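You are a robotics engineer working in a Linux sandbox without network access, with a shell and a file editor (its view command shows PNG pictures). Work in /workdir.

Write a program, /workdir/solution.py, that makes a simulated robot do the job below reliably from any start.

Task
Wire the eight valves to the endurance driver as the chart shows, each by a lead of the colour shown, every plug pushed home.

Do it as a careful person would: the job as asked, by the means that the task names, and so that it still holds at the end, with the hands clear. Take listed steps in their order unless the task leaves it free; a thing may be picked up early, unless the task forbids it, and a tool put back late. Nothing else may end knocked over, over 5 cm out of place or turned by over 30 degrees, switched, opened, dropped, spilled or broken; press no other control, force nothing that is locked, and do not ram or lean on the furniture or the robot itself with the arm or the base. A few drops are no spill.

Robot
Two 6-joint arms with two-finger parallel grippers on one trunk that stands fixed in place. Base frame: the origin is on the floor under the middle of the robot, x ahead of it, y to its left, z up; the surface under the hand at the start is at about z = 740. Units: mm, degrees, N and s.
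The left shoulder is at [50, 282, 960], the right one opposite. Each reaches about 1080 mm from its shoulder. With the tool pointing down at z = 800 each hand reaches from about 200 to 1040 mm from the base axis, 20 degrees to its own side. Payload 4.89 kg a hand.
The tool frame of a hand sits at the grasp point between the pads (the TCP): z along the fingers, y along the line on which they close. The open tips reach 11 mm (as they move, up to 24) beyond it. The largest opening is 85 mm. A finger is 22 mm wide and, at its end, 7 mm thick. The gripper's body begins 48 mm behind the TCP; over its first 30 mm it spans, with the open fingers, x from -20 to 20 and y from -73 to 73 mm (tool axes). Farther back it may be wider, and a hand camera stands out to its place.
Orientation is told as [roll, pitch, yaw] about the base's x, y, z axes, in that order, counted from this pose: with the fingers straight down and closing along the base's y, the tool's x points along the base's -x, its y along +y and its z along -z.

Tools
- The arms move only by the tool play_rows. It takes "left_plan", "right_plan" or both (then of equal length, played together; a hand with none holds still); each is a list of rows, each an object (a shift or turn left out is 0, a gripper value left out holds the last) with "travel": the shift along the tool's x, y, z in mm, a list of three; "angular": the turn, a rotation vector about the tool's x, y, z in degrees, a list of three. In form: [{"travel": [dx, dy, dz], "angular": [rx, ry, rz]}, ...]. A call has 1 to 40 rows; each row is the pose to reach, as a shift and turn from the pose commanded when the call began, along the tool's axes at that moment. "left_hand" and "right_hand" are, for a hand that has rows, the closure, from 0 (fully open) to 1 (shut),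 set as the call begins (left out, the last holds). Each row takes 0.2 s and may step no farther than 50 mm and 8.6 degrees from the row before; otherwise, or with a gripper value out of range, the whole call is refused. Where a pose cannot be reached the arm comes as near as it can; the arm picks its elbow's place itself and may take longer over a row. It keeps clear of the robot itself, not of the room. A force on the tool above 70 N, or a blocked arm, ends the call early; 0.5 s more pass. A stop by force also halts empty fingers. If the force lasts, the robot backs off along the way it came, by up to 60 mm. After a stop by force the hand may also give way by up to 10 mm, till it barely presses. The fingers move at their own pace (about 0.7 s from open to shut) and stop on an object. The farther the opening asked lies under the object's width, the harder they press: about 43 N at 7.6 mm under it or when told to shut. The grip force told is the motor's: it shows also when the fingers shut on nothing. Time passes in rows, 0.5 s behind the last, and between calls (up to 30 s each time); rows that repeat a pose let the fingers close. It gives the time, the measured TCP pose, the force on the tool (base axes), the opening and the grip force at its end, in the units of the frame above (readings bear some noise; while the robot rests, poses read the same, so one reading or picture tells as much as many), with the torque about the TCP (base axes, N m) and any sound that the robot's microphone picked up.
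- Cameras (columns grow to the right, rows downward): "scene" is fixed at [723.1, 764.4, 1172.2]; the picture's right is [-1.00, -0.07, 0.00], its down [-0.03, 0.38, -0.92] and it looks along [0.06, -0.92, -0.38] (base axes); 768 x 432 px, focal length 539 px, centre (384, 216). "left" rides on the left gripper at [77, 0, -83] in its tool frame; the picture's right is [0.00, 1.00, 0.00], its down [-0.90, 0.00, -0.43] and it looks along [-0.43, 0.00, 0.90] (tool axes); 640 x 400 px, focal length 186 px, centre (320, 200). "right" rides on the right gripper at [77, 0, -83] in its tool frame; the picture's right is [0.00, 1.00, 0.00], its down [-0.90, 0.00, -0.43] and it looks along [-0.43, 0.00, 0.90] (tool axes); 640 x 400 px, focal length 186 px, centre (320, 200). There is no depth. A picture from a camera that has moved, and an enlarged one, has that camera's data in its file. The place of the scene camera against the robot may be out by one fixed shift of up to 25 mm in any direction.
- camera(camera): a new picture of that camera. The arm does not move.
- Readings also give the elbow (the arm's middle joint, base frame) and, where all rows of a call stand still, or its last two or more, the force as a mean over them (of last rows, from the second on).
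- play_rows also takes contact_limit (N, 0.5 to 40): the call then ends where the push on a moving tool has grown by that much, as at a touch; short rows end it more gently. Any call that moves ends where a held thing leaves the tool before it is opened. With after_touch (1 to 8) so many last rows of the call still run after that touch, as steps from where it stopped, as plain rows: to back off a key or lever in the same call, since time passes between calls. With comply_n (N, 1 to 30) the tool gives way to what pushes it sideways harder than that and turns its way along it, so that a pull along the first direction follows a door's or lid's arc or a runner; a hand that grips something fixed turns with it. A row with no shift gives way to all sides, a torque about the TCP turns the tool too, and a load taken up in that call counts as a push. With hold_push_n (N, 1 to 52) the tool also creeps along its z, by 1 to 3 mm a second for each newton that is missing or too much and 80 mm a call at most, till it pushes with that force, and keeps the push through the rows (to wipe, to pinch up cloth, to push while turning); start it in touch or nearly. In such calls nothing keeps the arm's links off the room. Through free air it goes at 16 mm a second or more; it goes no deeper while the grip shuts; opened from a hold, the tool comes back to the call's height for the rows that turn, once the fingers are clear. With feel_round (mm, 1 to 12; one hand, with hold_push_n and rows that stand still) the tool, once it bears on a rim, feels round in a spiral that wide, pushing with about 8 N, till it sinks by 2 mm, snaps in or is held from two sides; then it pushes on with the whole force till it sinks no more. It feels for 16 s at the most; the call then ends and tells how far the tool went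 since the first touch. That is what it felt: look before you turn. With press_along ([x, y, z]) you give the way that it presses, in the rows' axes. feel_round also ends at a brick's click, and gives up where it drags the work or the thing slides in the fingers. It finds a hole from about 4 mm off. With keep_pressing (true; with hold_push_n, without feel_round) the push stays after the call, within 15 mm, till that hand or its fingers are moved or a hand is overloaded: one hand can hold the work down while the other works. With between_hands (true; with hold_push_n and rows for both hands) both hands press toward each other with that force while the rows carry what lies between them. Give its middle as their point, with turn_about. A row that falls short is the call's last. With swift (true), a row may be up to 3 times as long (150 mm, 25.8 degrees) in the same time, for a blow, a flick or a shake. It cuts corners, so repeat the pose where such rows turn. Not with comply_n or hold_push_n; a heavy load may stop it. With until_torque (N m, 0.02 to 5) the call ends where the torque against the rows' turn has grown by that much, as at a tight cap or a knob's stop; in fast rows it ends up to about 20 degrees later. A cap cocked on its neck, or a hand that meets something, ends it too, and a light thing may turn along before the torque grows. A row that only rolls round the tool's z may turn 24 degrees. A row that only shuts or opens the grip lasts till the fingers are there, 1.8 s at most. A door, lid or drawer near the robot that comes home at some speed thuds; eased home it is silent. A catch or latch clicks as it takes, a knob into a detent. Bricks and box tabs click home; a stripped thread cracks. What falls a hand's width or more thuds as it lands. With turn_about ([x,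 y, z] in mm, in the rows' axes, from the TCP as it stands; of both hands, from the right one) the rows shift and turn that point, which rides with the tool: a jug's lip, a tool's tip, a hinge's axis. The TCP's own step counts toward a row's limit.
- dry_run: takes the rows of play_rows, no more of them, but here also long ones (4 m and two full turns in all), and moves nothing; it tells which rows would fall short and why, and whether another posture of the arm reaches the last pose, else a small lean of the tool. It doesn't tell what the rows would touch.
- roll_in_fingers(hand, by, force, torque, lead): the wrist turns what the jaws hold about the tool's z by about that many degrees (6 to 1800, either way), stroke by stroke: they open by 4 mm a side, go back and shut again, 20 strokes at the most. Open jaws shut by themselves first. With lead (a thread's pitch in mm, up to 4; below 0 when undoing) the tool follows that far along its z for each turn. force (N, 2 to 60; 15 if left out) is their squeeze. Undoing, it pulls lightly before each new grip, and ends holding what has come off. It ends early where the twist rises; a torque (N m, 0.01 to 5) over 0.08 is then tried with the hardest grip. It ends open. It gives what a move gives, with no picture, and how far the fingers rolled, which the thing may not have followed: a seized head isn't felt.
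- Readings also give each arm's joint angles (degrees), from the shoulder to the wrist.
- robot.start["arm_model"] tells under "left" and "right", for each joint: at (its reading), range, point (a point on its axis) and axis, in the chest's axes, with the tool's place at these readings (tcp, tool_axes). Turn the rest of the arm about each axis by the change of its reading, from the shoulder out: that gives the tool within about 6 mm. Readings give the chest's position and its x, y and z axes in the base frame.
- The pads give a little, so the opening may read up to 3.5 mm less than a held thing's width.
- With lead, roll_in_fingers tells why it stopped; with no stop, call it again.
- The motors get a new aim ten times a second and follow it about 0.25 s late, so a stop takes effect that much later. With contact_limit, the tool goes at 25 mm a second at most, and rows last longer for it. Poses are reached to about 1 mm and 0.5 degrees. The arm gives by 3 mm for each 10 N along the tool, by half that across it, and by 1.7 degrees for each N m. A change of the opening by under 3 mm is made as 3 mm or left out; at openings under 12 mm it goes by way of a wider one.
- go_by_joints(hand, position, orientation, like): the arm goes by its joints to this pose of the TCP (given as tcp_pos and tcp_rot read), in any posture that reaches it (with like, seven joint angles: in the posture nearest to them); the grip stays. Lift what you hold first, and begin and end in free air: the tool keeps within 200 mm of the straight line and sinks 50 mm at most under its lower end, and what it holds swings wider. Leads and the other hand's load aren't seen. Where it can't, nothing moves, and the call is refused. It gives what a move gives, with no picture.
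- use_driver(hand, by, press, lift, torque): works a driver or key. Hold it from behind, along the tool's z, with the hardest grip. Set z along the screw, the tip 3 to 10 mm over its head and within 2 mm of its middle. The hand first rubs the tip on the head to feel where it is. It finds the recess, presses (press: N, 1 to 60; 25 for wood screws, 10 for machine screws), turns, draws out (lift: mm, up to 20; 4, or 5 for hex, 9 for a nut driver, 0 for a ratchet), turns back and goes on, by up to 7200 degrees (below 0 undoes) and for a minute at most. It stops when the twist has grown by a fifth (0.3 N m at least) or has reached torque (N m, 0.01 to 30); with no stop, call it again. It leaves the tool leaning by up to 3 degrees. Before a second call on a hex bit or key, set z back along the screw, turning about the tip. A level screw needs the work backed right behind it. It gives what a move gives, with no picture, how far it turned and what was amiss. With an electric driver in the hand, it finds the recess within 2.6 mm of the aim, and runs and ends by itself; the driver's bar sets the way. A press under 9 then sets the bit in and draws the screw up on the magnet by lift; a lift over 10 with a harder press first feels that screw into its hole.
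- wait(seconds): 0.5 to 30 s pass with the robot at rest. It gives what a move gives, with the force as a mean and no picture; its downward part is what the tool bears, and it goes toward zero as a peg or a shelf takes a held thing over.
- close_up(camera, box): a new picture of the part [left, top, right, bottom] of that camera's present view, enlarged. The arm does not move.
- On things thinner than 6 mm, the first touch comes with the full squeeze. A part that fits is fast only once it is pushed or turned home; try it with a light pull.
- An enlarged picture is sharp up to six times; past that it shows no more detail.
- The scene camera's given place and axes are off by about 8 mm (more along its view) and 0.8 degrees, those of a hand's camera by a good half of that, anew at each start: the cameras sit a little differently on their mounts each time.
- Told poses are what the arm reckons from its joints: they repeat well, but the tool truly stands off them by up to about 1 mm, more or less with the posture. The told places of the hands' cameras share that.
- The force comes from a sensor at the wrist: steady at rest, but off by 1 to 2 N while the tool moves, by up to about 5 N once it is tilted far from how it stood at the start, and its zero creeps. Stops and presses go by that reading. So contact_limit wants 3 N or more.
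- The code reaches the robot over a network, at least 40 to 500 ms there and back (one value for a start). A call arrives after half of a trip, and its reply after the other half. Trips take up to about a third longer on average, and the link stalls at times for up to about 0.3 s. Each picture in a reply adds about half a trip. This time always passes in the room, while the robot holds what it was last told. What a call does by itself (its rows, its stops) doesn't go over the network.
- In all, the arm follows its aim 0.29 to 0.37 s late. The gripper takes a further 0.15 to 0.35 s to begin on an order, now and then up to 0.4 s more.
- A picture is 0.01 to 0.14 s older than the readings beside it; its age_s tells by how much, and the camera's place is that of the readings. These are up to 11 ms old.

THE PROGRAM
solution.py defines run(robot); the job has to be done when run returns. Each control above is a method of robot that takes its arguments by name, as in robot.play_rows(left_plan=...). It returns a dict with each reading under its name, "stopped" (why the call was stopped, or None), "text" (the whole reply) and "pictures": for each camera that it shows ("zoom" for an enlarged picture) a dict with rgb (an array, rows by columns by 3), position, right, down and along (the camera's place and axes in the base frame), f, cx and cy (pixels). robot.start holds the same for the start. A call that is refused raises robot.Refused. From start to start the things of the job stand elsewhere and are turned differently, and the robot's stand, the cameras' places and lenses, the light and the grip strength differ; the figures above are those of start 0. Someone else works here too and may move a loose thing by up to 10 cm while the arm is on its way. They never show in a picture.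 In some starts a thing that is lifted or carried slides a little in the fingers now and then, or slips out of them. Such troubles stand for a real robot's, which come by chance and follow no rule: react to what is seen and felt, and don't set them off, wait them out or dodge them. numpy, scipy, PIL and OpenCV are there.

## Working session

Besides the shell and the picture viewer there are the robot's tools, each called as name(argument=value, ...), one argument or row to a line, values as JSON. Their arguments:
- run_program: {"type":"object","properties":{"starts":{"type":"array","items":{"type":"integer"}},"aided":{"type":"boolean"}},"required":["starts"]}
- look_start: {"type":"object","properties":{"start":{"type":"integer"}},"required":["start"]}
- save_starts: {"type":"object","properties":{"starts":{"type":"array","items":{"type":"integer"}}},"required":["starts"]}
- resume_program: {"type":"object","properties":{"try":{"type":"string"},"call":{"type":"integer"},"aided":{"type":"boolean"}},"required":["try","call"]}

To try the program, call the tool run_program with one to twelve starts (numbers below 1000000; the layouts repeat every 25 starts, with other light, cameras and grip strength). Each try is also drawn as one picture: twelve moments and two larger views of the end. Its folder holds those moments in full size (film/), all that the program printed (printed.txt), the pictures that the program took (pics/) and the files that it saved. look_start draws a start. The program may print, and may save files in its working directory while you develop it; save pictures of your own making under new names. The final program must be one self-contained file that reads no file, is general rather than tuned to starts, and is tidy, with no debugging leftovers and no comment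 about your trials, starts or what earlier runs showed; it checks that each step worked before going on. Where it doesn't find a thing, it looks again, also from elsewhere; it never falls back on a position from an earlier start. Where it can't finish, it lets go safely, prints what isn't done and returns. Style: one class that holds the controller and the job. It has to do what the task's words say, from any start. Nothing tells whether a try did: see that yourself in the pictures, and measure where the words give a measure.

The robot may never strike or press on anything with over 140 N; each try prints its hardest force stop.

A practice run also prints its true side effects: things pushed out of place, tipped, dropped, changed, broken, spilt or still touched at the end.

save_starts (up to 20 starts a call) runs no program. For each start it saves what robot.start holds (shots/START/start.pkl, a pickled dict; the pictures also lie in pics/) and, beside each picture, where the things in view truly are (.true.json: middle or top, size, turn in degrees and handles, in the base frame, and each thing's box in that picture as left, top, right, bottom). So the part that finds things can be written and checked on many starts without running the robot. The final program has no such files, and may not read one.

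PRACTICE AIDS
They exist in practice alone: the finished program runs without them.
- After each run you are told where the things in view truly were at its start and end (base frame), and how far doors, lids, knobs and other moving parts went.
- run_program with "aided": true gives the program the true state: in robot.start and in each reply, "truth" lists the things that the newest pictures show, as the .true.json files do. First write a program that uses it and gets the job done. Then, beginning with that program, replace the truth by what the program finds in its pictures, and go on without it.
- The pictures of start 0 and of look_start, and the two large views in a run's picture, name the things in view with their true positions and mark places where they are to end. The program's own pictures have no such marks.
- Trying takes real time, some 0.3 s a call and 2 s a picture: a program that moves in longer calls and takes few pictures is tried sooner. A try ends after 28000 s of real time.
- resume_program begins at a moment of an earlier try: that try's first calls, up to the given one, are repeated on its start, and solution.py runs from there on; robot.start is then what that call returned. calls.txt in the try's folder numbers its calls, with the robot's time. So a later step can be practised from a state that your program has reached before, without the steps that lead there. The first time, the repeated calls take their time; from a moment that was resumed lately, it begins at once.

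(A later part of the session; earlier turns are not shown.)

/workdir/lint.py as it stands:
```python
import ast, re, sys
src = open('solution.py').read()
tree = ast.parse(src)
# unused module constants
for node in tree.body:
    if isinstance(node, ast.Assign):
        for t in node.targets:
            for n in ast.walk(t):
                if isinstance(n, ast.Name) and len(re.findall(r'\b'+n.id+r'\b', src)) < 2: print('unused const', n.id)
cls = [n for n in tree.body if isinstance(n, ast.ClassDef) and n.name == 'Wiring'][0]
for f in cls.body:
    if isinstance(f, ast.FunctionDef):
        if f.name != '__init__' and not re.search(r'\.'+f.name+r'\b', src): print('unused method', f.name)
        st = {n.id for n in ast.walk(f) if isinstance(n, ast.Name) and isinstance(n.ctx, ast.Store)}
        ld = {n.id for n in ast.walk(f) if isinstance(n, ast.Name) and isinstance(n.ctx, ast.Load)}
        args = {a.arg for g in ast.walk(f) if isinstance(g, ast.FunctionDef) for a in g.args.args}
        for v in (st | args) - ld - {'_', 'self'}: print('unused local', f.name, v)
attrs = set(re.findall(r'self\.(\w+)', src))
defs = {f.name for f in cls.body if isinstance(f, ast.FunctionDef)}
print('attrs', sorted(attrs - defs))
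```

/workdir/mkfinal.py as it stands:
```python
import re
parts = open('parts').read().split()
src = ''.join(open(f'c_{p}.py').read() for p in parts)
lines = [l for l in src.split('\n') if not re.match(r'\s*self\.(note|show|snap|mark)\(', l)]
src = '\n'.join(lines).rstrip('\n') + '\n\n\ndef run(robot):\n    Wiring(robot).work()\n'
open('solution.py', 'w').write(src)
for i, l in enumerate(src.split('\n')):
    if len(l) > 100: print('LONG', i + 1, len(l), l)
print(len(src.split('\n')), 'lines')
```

```bash
cd /workdir; python mkfinal.py && python lint.py; diff solution.py final_v8.py && echo same; cat c_job.py
```

```text
1318 lines
attrs ['aim', 'held', 'inspected', 'links', 'missed', 'mount', 'mount_error', 'plugged', 'rig', 'robot', 'setbacks', 'sockets', 'start', 'state', 'table', 'wired']
same
    # Handing over

    @staticmethod
    def ideal_hold(colour=None):
        return {"colour": colour, "middle": HOLD_PLACE, "axis": HOLD_AXIS, "along": 0,
                "ready": False}

    def holding_pose(self, heading, middle, axis, plug):
        """The tool's pose that puts a plug held thus at the middle and along the axis."""
        axes = self.attitude(heading, HOLD_PITCH)
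        axes = Rotation.align_vectors([axis], [axes @ plug["axis"]])[0].as_matrix() @ axes
        return middle - axes @ plug["middle"], axes

    def station(self, hand, aside, height):
        """A place over the free table, straight ahead of the robot."""
        return np.array([self.on_rig(125, 0, 0)[0], SIDE[hand] * aside, self.table + height])

    def offering(self, hand):
        """The tool's axes with which the cord leaves the held plug upward, toward the other hand.

        A cord that falls to that side is not twisted once the plugs stand side by side.
        """
        tail = self.held[hand]["axis"]
        pitch = 60 if tail[0] > 0 else 72 + 0.6 * np.degrees(np.arctan2(tail[2], -tail[0]))
        return (self.turn(X * SIDE[hand] * 20)
                @ self.attitude(-SIDE[hand] * 25, np.clip(pitch, 45, 75)))

    def hanging_offset(self, hand):
        """Where the free plug hangs from the offering hand."""
        plug, axes = self.held[hand], self.offering(hand)
        tail = axes @ plug["axis"]
        return (axes @ plug["middle"] + 45 * self.unit(tail * [1, 1, 0])
                - (333 - 45 * tail[2] - plug["along"]) * Z)

    def wheel(self, goals):
        """Takes both holding hands round each other to their goals, unless the cord pulls.

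        The cord stays nearly straight on the way, so that it does not hook on a gripper.
        """
        radius = max(105, 126 - sum(plug["along"] for plug in self.held.values()) / 2)
        first, last = (np.arctan2(*(poses["left"][0] - poses["right"][0])[[2, 1]])
                       for poses in (self.aim, goals))
        slopes = np.linspace(first, last, round(abs(last - first) * 4 / np.pi), endpoint=False)[1:]
        return self.feel({hand: [(self.station(hand, aside, 445 + SIDE[hand] * rise),
                                  self.offering(hand))
                                 for aside, rise in zip(radius * np.cos(slopes),
                                                        radius * np.sin(slopes))] + [goals[hand]]
                          for hand in HANDS})

    def release(self, hand):
        """Lets the held plug drop on its cord and backs off level, not to drag it along."""
        del self.held[hand]
        self.grip(hand, FULL_OPENING)
        place, axes = self.aim[hand]
        self.move({hand: [(place - 60 * self.unit(axes[:, 2] * [1, 1, 0]), axes)]})

    def hang_from(self, hand):
        """Lets the lead hang from this hand alone."""
        other, offset, axes = OTHER[hand], self.hanging_offset(hand), self.offering(hand)
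        high = self.station(hand, abs(offset[1]), CATCH_HEIGHT - offset[2])
        high, _ = self.within_reach(hand, [(high - drop * Z, axes) for drop in range(0, 101, 10)])
        if other in self.held:
            if self.aim[hand][0][2] < self.aim[other][0][2] + 200:
                plug, frame = self.held[other], self.offering(other)
                slack = 55 + plug["along"] - 45 * (frame @ plug["axis"])[2]
                self.wheel({hand: (high, axes),
                            other: (high + offset + slack * Z - frame @ plug["middle"], frame)})
            self.release(other)
        place = self.aim[hand][0]
        self.move({hand: [(place + max(0, high[2] - 150 - place[2]) * Z, axes), (high, axes)]},
                  speed=120, ramp=1.2)

    def sight_hanging(self, hand, plug, spreads):
        for spread in spreads:
            view = self.look_at(hand, plug["middle"], spread + 30)
            found = self.hanging_plug(view, plug["colour"], plug["middle"], spread)
            self.show(view, [found])
            self.note(f"hanging {self.brief(found)}")
            if found:
                return found
        raise Trouble("the hanging plug is not in sight")

    def await_rest(self, hand, plug, spreads, calm):
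        """Watches the hanging plug until it swings by less than calm."""
        for _ in range(8):
            seen = [self.sight_hanging(hand, plug, spreads) for _ in range(3)]
            plug = dict(plug, middle=np.mean([one["middle"] for one in seen], 0),
                        axis=self.unit(np.mean([one["axis"] for one in seen], 0)))
            swing = np.ptp([one["middle"] for one in seen], axis=0).max()
            if swing < calm:
                break
            self.state = self.robot.wait(seconds=float(np.clip(2.5 * np.log(swing / 2), 1, 8)))
        return plug

    def catch(self, hand):
        """Takes the plug that hangs from the other hand."""
        other, heading = OTHER[hand], -SIDE[hand] * (25, 25, 50, 5)[self.setbacks % 4]
        hold = self.ideal_hold(self.held[other]["colour"])
        plug = dict(hold, middle=self.aim[other][0] + self.hanging_offset(other), axis=Z)
        ahead = self.turn(Z * heading) @ X

        def before(distance, lean):
            slant = np.cross(Z, plug["axis"])
            axis = self.turn(self.unit(slant) * min(lean, self.angle(Z, plug["axis"]))) @ Z
            middle = plug["middle"] - distance * ahead
            return {hand: [self.holding_pose(heading, middle, axis, hold)]}

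        self.move(before(130, 0), openings={hand: 70}, rest=1)
        plug = self.await_rest(hand, plug, (80, 80, 130, 130), 25)
        self.move(before(55, 15), rest=1)
        plug = self.await_rest(hand, plug, (35, 60, 60), 4)
        lean = np.clip(self.angle(Z, plug["axis"]) - 12, 32, 50)
        self.travel(before(0, lean), speed=100, rest=1)
        expected, plug = plug["middle"], self.sight_hanging(hand, plug, (15, 35))
        if np.linalg.norm(plug["middle"] - expected) > 3:
            self.travel(before(0, lean), speed=50, rest=1)
        self.grip(hand, 0)
        if self.opening(hand) < CORD_GRIP:
            raise Trouble("the fingers missed the hanging plug")
        self.held[hand] = hold
        self.measure_held(hand)

    def measure_held(self, hand):
        """Measures how the plug sits between the pads; it must sit well enough to go home."""
        plug = self.held[hand]
        plug["ready"] = False
        place, axes = self.pose(hand)
        camera = self.view_in_tool(hand)
        for radius in (30, 42):
            view = self.look_at(hand, place + axes @ (plug["middle"] - 5 * plug["axis"]), radius)
            view.update(place=camera["place"], axes=camera["axes"])
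            found = self.gripped_plug(view, plug)
            self.show(view, [found], True)
            self.note(f"held {hand} {self.brief(found)} width {self.opening(hand)}")
            if (found and PLUG_GRIP < self.opening(hand) < WIDEST_GRIP
                    and np.linalg.norm(found["middle"] - HOLD_PLACE) < 7
                    and self.angle(found["axis"], self.turn(-6 * Y) @ HOLD_AXIS) < 18):
                plug.update(middle=found["middle"], axis=found["axis"], ready=True)
                return
        raise Trouble("the plug sits badly in the fingers")

    # Plugging in

    def seat_pose(self, hand, socket, back, left, height, lean=0.0, swivel=0.0):
        """The pose that holds the face of the plug's collar so far from the socket."""
        frame = self.turn(Z * self.rig[1])
        middle = self.sockets[hand][socket] + frame @ [back, left, height - COLLAR_END]
        heading = self.rig[1] - SIDE[hand] * 15 * (socket in DRIVER) + swivel
        return self.holding_pose(heading, middle, frame @ self.turn(Y * lean) @ Z,
                                 self.held.get(hand, self.ideal_hold()))

    def push(self, hand, socket, back, left, swivel):
        """Pushes the plug down and tries it with a light pull; tells whether it is home."""
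        def pose(height):
            return self.seat_pose(hand, socket, back, left, height, swivel=swivel)

        def press(height):
            self.glide({hand: [pose(height)]}, speed=15, ramp=0.2)
            self.note(f"push {socket} {back} {left} {height:.1f}: off {self.pose(hand)[0] - home} F {self.force(hand) - zero} {'snap' in self.state['text']}")
            return self.pose(hand)[0][2] - home[2]

        self.travel({hand: [pose(13.5)]}, speed=50, rest=1)
        zero, home = self.force(hand), self.seat_pose(hand, socket, 0, 0, 0, swivel=swivel)[0]
        for height in (3, -7, -11):
            short = press(height)
            if "snap" in self.state["text"] and short < 2.5:
                offset = self.pose(hand)[0] - home
                if press(short + 1.5) < short + 1.1:
                    self.sockets[hand] += 0.4 * np.clip(offset, -1.5, 1.5)
                    return True
                break
            if short > 8.7 or self.force(hand)[2] - zero[2] > 26 or self.state["stopped"]:
                break
        self.travel({hand: [pose(16)]}, speed=30, ramp=0.2)
        return False

    def sweep(self, hand, socket, swivel):
        """Comes down anew and brushes any cord off the socket with the plug's pin."""
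        self.travel({hand: [self.seat_pose(hand, socket, back, 0, height, swivel=swivel)
                            for back, height in ((0, 60), (-12, 60), (-12, 12.8))]}, speed=60)
        self.travel({hand: [self.seat_pose(hand, socket, 8, 0, 12.8, swivel=swivel)]},
                    speed=30, ramp=0.2)

    def plug_in(self, hand, socket):
        self.travel({hand: [self.seat_pose(hand, socket, 0, 0, 55)]}, speed=80)
        self.show(self.look_at(hand, self.sockets[hand][socket], 45), [])
        self.measure_held(hand)
        turned = 0
        for back, left, swivel in ((0, 0, 0), (-1.5, 0, 0), (1.5, 0, 0), (0, 0, 15), (0, 1.5, 15),
                                   (0, -1.5, 15), (0, 0, -15), (-3, 0, -15), (3, 0, -15)):
            if swivel != turned:
                self.sweep(hand, socket, swivel)
                turned = swivel
            if self.push(hand, socket, back, left, swivel):
                self.plugged.add(socket)
                del self.held[hand]
                self.grip(hand, 23)
                self.withdraw(hand)
                return
            self.measure_held(hand)
        self.held[hand]["ready"] = False
        raise Trouble("the plug does not go home")

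    def withdraw(self, hand):
        """Draws the open fingers back from a seated plug and moves the hand out of the way."""
        place, axes = self.aim[hand]
        clear = place - 140 * axes[:, 2]
        self.travel({hand: [(clear, axes)]}, speed=100)
        self.move({hand: [(clear + 60 * SIDE[hand] * Y + 60 * Z, axes),
                          (clear + 120 * SIDE[hand] * Y + 170 * Z, axes)]})

    def plug_valve(self, hand, link):
        """Brings both ends down leaning back, so that the cord falls behind the sockets."""
        other, (channel, valve, _) = OTHER[hand], link
        if not self.wheel({one: (self.station(one, 105, 380),
                                 self.attitude(-SIDE[one] * 15, HOLD_PITCH - CARRY_LEAN))
                           for one in HANDS}):
            self.held[min(HANDS, key=lambda one: self.aim[one][0][2])]["ready"] = False
            raise Trouble("the cord has hooked on a gripper")
        for one in HANDS:
            self.measure_held(one)
        self.snap("carry")
        aside = ROW_PLACES[valve] - ROW_PLACES[channel] + SIDE[other] * 180
        beside = [self.within_reach(other, [
            self.seat_pose(other, channel, 110 - 60 * ease, aside, height,
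                           CARRY_LEAN - 15 * ease, -SIDE[other] * 15 * ease)
            for ease in np.linspace(0, 1, 5)]) for height in (165, 120)]
        self.move({hand: [self.seat_pose(hand, valve, 60, 0, 150, CARRY_LEAN),
                          self.seat_pose(hand, valve, 30, 0, 95)], other: beside}, speed=120)
        self.plug_in(hand, valve)

    def plug_driver(self, hand, link):
        self.move({hand: [self.seat_pose(hand, link[0], 60, 0, 95, CARRY_LEAN / 2)]}, speed=100)
        self.plug_in(hand, link[0])

    def unplug(self, hand, socket, colour):
        """Takes a seated end out again, so that the lead's other end can be caught anew."""
        other = OTHER[hand]
        if other in self.held:
            self.raise_held(170)
            place = self.sockets[hand][socket] + [110, SIDE[other] * 180, 135]
            self.move({other: [(place, self.aim[other][1])]}, speed=100)
        else:
            self.stand_aside(other, self.sockets[hand][socket])
        height, swivel = ((0, 0), (0, 0), (4, -12), (0, 12), (4, 0))[self.setbacks % 5]
        place, axes = self.seat_pose(hand, socket, 0, 0, height, swivel=SIDE[hand] * swivel)
        clear = place - 120 * axes[:, 2]
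        self.travel({hand: [(clear + 150 * Z, axes), (clear, axes)]}, openings={hand: 24})
        self.travel({hand: [(place - 25 * axes[:, 2], axes)]}, speed=100)
        if not self.glide({hand: [(place, axes)]}, speed=25, ramp=0.2, contact_limit=10):
            raise Trouble("the fingers do not get round the seated plug")
        self.grip(hand, 0)
        if self.opening(hand) > WIDEST_GRIP:
            self.grip(hand, 24)
            raise Trouble("the fingers did not close on the plug alone")
        self.plugged.remove(socket)
        if self.opening(hand) < PLUG_GRIP:
            self.grip(hand, 24)
            raise Trouble("the seated plug is gone")
        self.held[hand] = dict(self.ideal_hold(colour), middle=HOLD_PLACE - height * HOLD_AXIS,
                               ready=True)
        self.travel({hand: [(place + 25 * Z, axes)]}, speed=15, ramp=0.2)
        self.raise_held(250 if other in self.held else 430)
        self.snap("unplugged")

    def inspect(self):
        """Looks whether all plugs still sit; a link with a loose end is opened again."""
        doubtful = set(self.plugged)
        for back, aside, height, pitch in ((-110, 170, 290, 40), (-150, 120, 230, 55),
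                                           (-80, 240, 250, 35)):
            self.move(self.both(back, aside, height, 0, pitch), rest=1)
            for hand in HANDS:
                view = self.look_at(hand, self.on_rig(0, SIDE[hand] * 170, 75), 130)
                self.show(view, [])
                self.note("seated " + str({socket: round(float(self.seated_share(view, self.sockets[hand][socket])), 2) for socket in sorted(doubtful) if SIDE[hand] * ROW_PLACES[socket] > 0}))
                doubtful -= {socket for socket in doubtful
                             if self.seated_share(view, self.sockets[hand][socket]) > 0.7}
            if not doubtful:
                break
        self.plugged -= doubtful
        self.inspected = True
        self.snap("done")
        loose = [link for link in self.wired if doubtful & set(link[:2])]
        if loose:
            self.links = sorted(loose, key=lambda link: doubtful >= set(link[:2])) + self.links
            self.wired = [link for link in self.wired if link not in loose]
            raise Trouble("a plug has come out")

    # Recovering

    def retreat(self, hand):
        """Takes an empty hand that is down at the work away along its fingers, then up."""
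        place, axes = self.aim[hand]
        if place[2] < self.table + 220:
            heading = np.degrees(np.arctan2(-axes[0, 1], axes[1, 1]))
            clear = place - 130 * axes[:, 2] if axes[2, 2] > -0.85 else place + 90 * Z
            self.glide({hand: [(clear, axes)]}, speed=100)
            self.move({hand: [(np.array([*clear[:2], self.table + 290]),
                               self.attitude(heading, 35))]})

    def stand_aside(self, hand, point):
        """Moves an empty hand well to its own side of the point."""
        aside = max(300, 330 + SIDE[hand] * self.to_rig(point)[1])
        self.move({hand: [(self.on_rig(-40, SIDE[hand] * aside, 330), self.attitude(0, 35))]})

    def raise_held(self, height):
        """Takes the holding hands up together; a lead that has caught is left behind the rig."""
        lift = max(self.table + height - self.aim[hand][0][2] for hand in self.held)
        paths = {hand: [(self.aim[hand][0] + lift * Z, self.aim[hand][1])] for hand in self.held}
        if lift > 10 and not self.feel(paths):
            self.feel({hand: [(self.on_rig(150, self.to_rig(place)[1], 170), axes)]
                       for hand, (place, axes) in self.aim.items() if hand in self.held})
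            self.let_go()
            raise Trouble("the lead has caught on something")

    def set_down(self):
        """Lays the held lead on the free table and lets go of it."""
        if len(self.held) == 2:
            self.hang_from(max(HANDS, key=lambda hand: self.aim[hand][0][2]))
        for hand in list(self.held):
            left = self.to_rig(self.aim[hand][0])[1]
            self.stand_aside(OTHER[hand], self.aim[hand][0])
            if self.plugged & set(self.links[0][:2]):
                over, down = self.on_rig(110, left, 190), self.on_rig(130, left, 50)
            else:
                over = self.on_rig(170, left, 330)
                down = self.on_rig(170, left + SIDE[hand] * 150, 50)
            self.travel({hand: [(over, self.attitude(0, 35)), (down, self.attitude(0, 5))]},
                        speed=100)
            self.let_go()
            self.retreat(hand)

    def let_go(self):
        hands, self.held = list(self.held), {}
        for hand in hands:
            self.grip(hand, 50)

    def regroup(self):
        """After a setback: notes what each hand still holds and takes the hands off the work."""
        self.state = self.robot.wait(seconds=1.5)
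        self.aim = {hand: self.pose(hand) for hand in HANDS}
        held, self.held = self.held, {}
        for hand, plug in held.items():
            self.grip(hand, 0)
            plug["ready"] &= self.opening(hand) > PLUG_GRIP
        self.held = {hand: plug for hand, plug in held.items() if self.opening(hand) > CORD_GRIP}
        self.note(f"regroup {[self.opening(hand) for hand in HANDS]} {list(self.held)}")
        empty = [hand for hand in HANDS if hand not in self.held]
        for hand in empty:
            self.retreat(hand)
        if self.held and not self.plugged & set(self.links[0][:2]):
            for hand in empty:
                self.stand_aside(hand, self.aim[OTHER[hand]][0])
            self.raise_held(430 if empty else 200)

    # The whole job

    def step(self):
        """Does the next stage of the first open link."""
        link = channel, valve, colour = self.links[0]
        outer, inner = HANDS if valve < channel else HANDS[::-1]
        ready = [hand for hand in self.held if self.held[hand]["ready"]]
        self.note(f"STEP {link} held {list(self.held)} ready {ready} plugged {sorted(self.plugged)}")
        if {channel, valve} <= self.plugged:
            self.wired.append(self.links.pop(0))
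            self.inspected = False
        elif valve in self.plugged and inner in ready:
            self.plug_driver(inner, link)
        elif valve in self.plugged:
            self.unplug(outer, valve, colour)
        elif channel in self.plugged:
            self.unplug(inner, channel, colour)
        elif len(ready) == 2:
            self.plug_valve(outer, link)
        elif self.held:
            holder = max(ready or self.held, key=lambda hand: self.aim[hand][0][2])
            self.hang_from(holder)
            self.catch(OTHER[holder])
        else:
            self.pick()

    def carry_on(self):
        """Works from the present state to the end of the job, or to the next setback."""
        if not self.links and not self.wired:
            self.find_rig()
            self.measure_sockets()
            self.read_chart()
        while self.links or not self.inspected:
            self.mark()
            if self.inspected:
                self.step()
            else:
                self.inspect()
                self.setbacks = 0

    def attempt(self, *stages):
        """Runs the stages in turn and tells whether all of them worked."""
        try:
            for stage in stages:
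                stage()
        except (Trouble, ArithmeticError, LookupError, ValueError, self.robot.Refused) as trouble:
            print("Setback:", trouble)
            self.note(f"TROUBLE {trouble!r} {[self.opening(hand) for hand in HANDS]}")
            self.snap("trouble")
            self.setbacks += 1
            return False
        return True

    def report(self):
        if not self.links and not self.wired:
            print("Not done: no valve is wired.")
        for channel, valve, colour in self.links:
            print(f"Not done: channel {CHANNEL_NAMES[DRIVER.index(channel)]} to valve "
                  f"{VALVE_NAMES[VALVES.index(valve)]} with a {colour} lead.")
        if not self.inspected:
            print("Not done: the last check that every plug still sits.")

    def work(self):
        """Does the job. A lead that keeps causing setbacks is laid down and taken anew."""
        recovery = []
        for _ in range(MOST_SETBACKS):
            if self.attempt(*recovery, self.carry_on):
                print("All eight valves are wired.")
                return
            recovery = [self.regroup] + [self.set_down] * (self.setbacks % 5 == 0)
        if not self.attempt(self.regroup, self.set_down):
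            self.attempt(self.let_go, self.regroup)
        self.report()
```

```bash
cd /workdir; grep -nE "TROUBLE|SHORT|STEP|FAULT|GUARD|hover" runs/028_start218/log.txt | tail -70; ls runs/028_start218 | head -20; ls runs/028_start218 | wc -l
```

```text
310:[1031 c515 s0] STEP (8, 13, 'blue') held ['right'] ready [] plugged [1, 2, 3, 4, 6, 7, 9, 11, 12, 14]
319:[1050 c528 s0] STEP (8, 13, 'blue') held ['right', 'left'] ready ['left'] plugged [1, 2, 3, 4, 6, 7, 9, 11, 12, 14]
330:[1090 c544 s0] TROUBLE Trouble('the hanging plug is not in sight') [14.7, 69.9]
332:[1098 c548 s0] STEP (8, 13, 'blue') held ['left'] ready ['left'] plugged [1, 2, 3, 4, 6, 7, 9, 11, 12, 14]
338:[1103 c555 s0] TROUBLE Trouble('the hanging plug is not in sight') [14.7, 69.9]
340:[1112 c559 s0] STEP (8, 13, 'blue') held ['left'] ready ['left'] plugged [1, 2, 3, 4, 6, 7, 9, 11, 12, 14]
347:[1120 c568 s0] TROUBLE Trouble('the hanging plug is not in sight') [14.7, 69.9]
349:[1129 c572 s0] STEP (8, 13, 'blue') held ['left'] ready ['left'] plugged [1, 2, 3, 4, 6, 7, 9, 11, 12, 14]
358:[1146 c586 s0] STEP (8, 13, 'blue') held ['left', 'right'] ready ['left', 'right'] plugged [1, 2, 3, 4, 6, 7, 9, 11, 12, 14]
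366:[1179 c599 s0] STEP (8, 13, 'blue') held ['left'] ready ['left'] plugged [1, 2, 3, 4, 6, 7, 9, 11, 12, 13, 14]
367:[1181 c600 s0] SHORT [('left', ([761.3,   1.2, 922. ]), ([761.88,  -2.37, 921.69]))]
369:[1184 c603 s0] FAULT inner_over lead 5
370:[1193 c607 s0] TROUBLE Trouble('the lead slipped out of the fingers') [0.0, 23.1]
372:[1200 c612 s0] STEP (8, 13, 'blue') held [] ready [] plugged [1, 2, 3, 4, 6, 7, 9, 11, 12, 13, 14]
375:[1227 c620 s0] STEP (8, 13, 'blue') held ['right'] ready ['right'] plugged [1, 2, 3, 4, 6, 7, 9, 11, 12, 14]
389:[1258 c639 s0] STEP (8, 13, 'blue') held ['right', 'left'] ready ['right', 'left'] plugged [1, 2, 3, 4, 6, 7, 9, 11, 12, 14]
397:[1293 c652 s0] STEP (8, 13, 'blue') held ['left'] ready ['left'] plugged [1, 2, 3, 4, 6, 7, 9, 11, 12, 13, 14]
402:[1312 c662 s0] STEP (8, 13, 'blue') held [] ready [] plugged [1, 2, 3, 4, 6, 7, 8, 9, 11, 12, 13, 14]
405:[1314 c665 s0] STEP (5, 0, 'blue') held [] ready [] plugged [1, 2, 3, 4, 6, 7, 8, 9, 11, 12, 13, 14]
407:[1322 c670 s0] hover left cost 41.3 along 5 at [844.74  45.28 746.64] hd 16 pitch -5 room [11.69 32.52] bend -0 open 22.6 blue [839.92  43.93 746.64] [0.96 0.27 0.  ] tip [810.34  35.7  746.52] s1.00 f0.76
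410:[1334 c674 s0] STEP (5, 0, 'blue') held ['left'] ready [] plugged [1, 2, 3, 4, 6, 7, 8, 9, 11, 12, 13, 14]
411:[1338 c675 s0] FAULT top lead 6
413:[1347 c679 s0] TROUBLE Trouble('the lead slipped out of the fingers') [0.0, 69.9]
415:[1350 c682 s0] STEP (5, 0, 'blue') held [] ready [] plugged [1, 2, 3, 4, 6, 7, 8, 9, 11, 12, 13, 14]
417:[1358 c687 s0] hover left cost 8.6 along 0 at [805.39  -2.63 747.64] hd -24 pitch -5 room [32.52 32.52] bend -88 open 26.0 blue [805.39  -2.63 747.64] [ 0.91 -0.4  -0.13] tip [777.51   9.58 751.67] s0.92 f0.80
420:[1370 c691 s0] STEP (5, 0, 'blue') held ['left'] ready [] plugged [1, 2, 3, 4, 6, 7, 8, 9, 11, 12, 13, 14]
432:[1398 c708 s0] STEP (5, 0, 'blue') held ['left', 'right'] ready ['right'] plugged [1, 2, 3, 4, 6, 7, 8, 9, 11, 12, 13, 14]
442:[1432 c724 s0] STEP (5, 0, 'blue') held ['right', 'left'] ready ['right', 'left'] plugged [1, 2, 3, 4, 6, 7, 8, 9, 11, 12, 13, 14]
450:[1466 c737 s0] STEP (5, 0, 'blue') held ['right'] ready ['right'] plugged [0, 1, 2, 3, 4, 6, 7, 8, 9, 11, 12, 13, 14]
455:[1485 c747 s0] STEP (5, 0, 'blue') held [] ready [] plugged [0, 1, 2, 3, 4, 5, 6, 7, 8, 9, 11, 12, 13, 14]
458:[1488 c750 s0] STEP (10, 15, 'yellow') held [] ready [] plugged [0, 1, 2, 3, 4, 5, 6, 7, 8, 9, 11, 12, 13, 14]
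459:[1498 c759 s0] TROUBLE Trouble('no free lead is within reach') [0.0, 0.0]
461:[1502 c761 s0] STEP (10, 15, 'yellow') held [] ready [] plugged [0, 1, 2, 3, 4, 5, 6, 7, 8, 9, 11, 12, 13, 14]
462:[1510 c770 s0] TROUBLE Trouble('no free lead is within reach') [0.0, 0.0]
464:[1514 c772 s0] STEP (10, 15, 'yellow') held [] ready [] plugged [0, 1, 2, 3, 4, 5, 6, 7, 8, 9, 11, 12, 13, 14]
465:[1522 c781 s0] TROUBLE Trouble('no free lead is within reach') [0.0, 0.0]
467:[1526 c783 s0] STEP (10, 15, 'yellow') held [] ready [] plugged [0, 1, 2, 3, 4, 5, 6, 7, 8, 9, 11, 12, 13, 14]
468:[1534 c792 s0] TROUBLE Trouble('no free lead is within reach') [0.0, 0.0]
470:[1537 c794 s0] STEP (10, 15, 'yellow') held [] ready [] plugged [0, 1, 2, 3, 4, 5, 6, 7, 8, 9, 11, 12, 13, 14]
471:[1545 c803 s0] TROUBLE Trouble('no free lead is within reach') [0.0, 0.0]
473:[1549 c805 s0] STEP (10, 15, 'yellow') held [] ready [] plugged [0, 1, 2, 3, 4, 5, 6, 7, 8, 9, 11, 12, 13, 14]
474:[1557 c814 s0] TROUBLE Trouble('no free lead is within reach') [0.0, 0.0]
476:[1560 c816 s0] STEP (10, 15, 'yellow') held [] ready [] plugged [0, 1, 2, 3, 4, 5, 6, 7, 8, 9, 11, 12, 13, 14]
477:[1568 c825 s0] TROUBLE Trouble('no free lead is within reach') [0.0, 0.0]
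479:[1572 c827 s0] STEP (10, 15, 'yellow') held [] ready [] plugged [0, 1, 2, 3, 4, 5, 6, 7, 8, 9, 11, 12, 13, 14]
480:[1580 c836 s0] TROUBLE Trouble('no free lead is within reach') [0.0, 0.0]
482:[1583 c838 s0] STEP (10, 15, 'yellow') held [] ready [] plugged [0, 1, 2, 3, 4, 5, 6, 7, 8, 9, 11, 12, 13, 14]
483:[1592 c847 s0] TROUBLE Trouble('no free lead is within reach') [0.0, 0.0]
485:[1595 c849 s0] STEP (10, 15, 'yellow') held [] ready [] plugged [0, 1, 2, 3, 4, 5, 6, 7, 8, 9, 11, 12, 13, 14]
486:[1603 c858 s0] TROUBLE Trouble('no free lead is within reach') [0.0, 0.0]
488:[1607 c860 s0] STEP (10, 15, 'yellow') held [] ready [] plugged [0, 1, 2, 3, 4, 5, 6, 7, 8, 9, 11, 12, 13, 14]
489:[1615 c869 s0] TROUBLE Trouble('no free lead is within reach') [0.0, 0.0]
491:[1618 c871 s0] STEP (10, 15, 'yellow') held [] ready [] plugged [0, 1, 2, 3, 4, 5, 6, 7, 8, 9, 11, 12, 13, 14]
492:[1627 c880 s0] TROUBLE Trouble('no free lead is within reach') [0.0, 0.0]
494:[1630 c882 s0] STEP (10, 15, 'yellow') held [] ready [] plugged [0, 1, 2, 3, 4, 5, 6, 7, 8, 9, 11, 12, 13, 14]
495:[1638 c891 s0] TROUBLE Trouble('no free lead is within reach') [0.0, 0.0]
497:[1642 c893 s0] STEP (10, 15, 'yellow') held [] ready [] plugged [0, 1, 2, 3, 4, 5, 6, 7, 8, 9, 11, 12, 13, 14]
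498:[1650 c902 s0] TROUBLE Trouble('no free lead is within reach') [0.0, 0.0]
500:[1653 c904 s0] STEP (10, 15, 'yellow') held [] ready [] plugged [0, 1, 2, 3, 4, 5, 6, 7, 8, 9, 11, 12, 13, 14]
501:[1661 c913 s0] TROUBLE Trouble('no free lead is within reach') [0.0, 0.0]
503:[1665 c915 s0] STEP (10, 15, 'yellow') held [] ready [] plugged [0, 1, 2, 3, 4, 5, 6, 7, 8, 9, 11, 12, 13, 14]
504:[1673 c924 s0] TROUBLE Trouble('no free lead is within reach') [0.0, 0.0]
506:[1676 c926 s0] STEP (10, 15, 'yellow') held [] ready [] plugged [0, 1, 2, 3, 4, 5, 6, 7, 8, 9, 11, 12, 13, 14]
507:[1685 c935 s0] TROUBLE Trouble('no free lead is within reach') [0.0, 0.0]
509:[1688 c937 s0] STEP (10, 15, 'yellow') held [] ready [] plugged [0, 1, 2, 3, 4, 5, 6, 7, 8, 9, 11, 12, 13, 14]
510:[1696 c946 s0] TROUBLE Trouble('no free lead is within reach') [0.0, 0.0]
512:[1700 c948 s0] STEP (10, 15, 'yellow') held [] ready [] plugged [0, 1, 2, 3, 4, 5, 6, 7, 8, 9, 11, 12, 13, 14]
513:[1708 c957 s0] TROUBLE Trouble('no free lead is within reach') [0.0, 0.0]
515:[1711 c959 s0] STEP (10, 15, 'yellow') held [] ready [] plugged [0, 1, 2, 3, 4, 5, 6, 7, 8, 9, 11, 12, 13, 14]
516:[1719 c968 s0] TROUBLE Trouble('no free lead is within reach') [0.0, 0.0]
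calls.txt
ck_0021_t22.6.pkl
ck_0030_t43.5.pkl
ck_0037_t57.7.pkl
ck_0046_t77.7.pkl
ck_0059_t95.5.pkl
ck_0075_t130.0.pkl
ck_0088_t163.7.pkl
ck_0098_t181.8.pkl
ck_0101_t183.9.pkl
ck_0110_t204.2.pkl
ck_0123_t223.4.pkl
ck_0139_t258.6.pkl
ck_0157_t306.2.pkl
ck_0170_t323.5.pkl
ck_0183_t357.1.pkl
ck_0193_t376.0.pkl
ck_0196_t378.0.pkl
ck_0205_t398.2.pkl
ck_0218_t415.9.pkl
127
```

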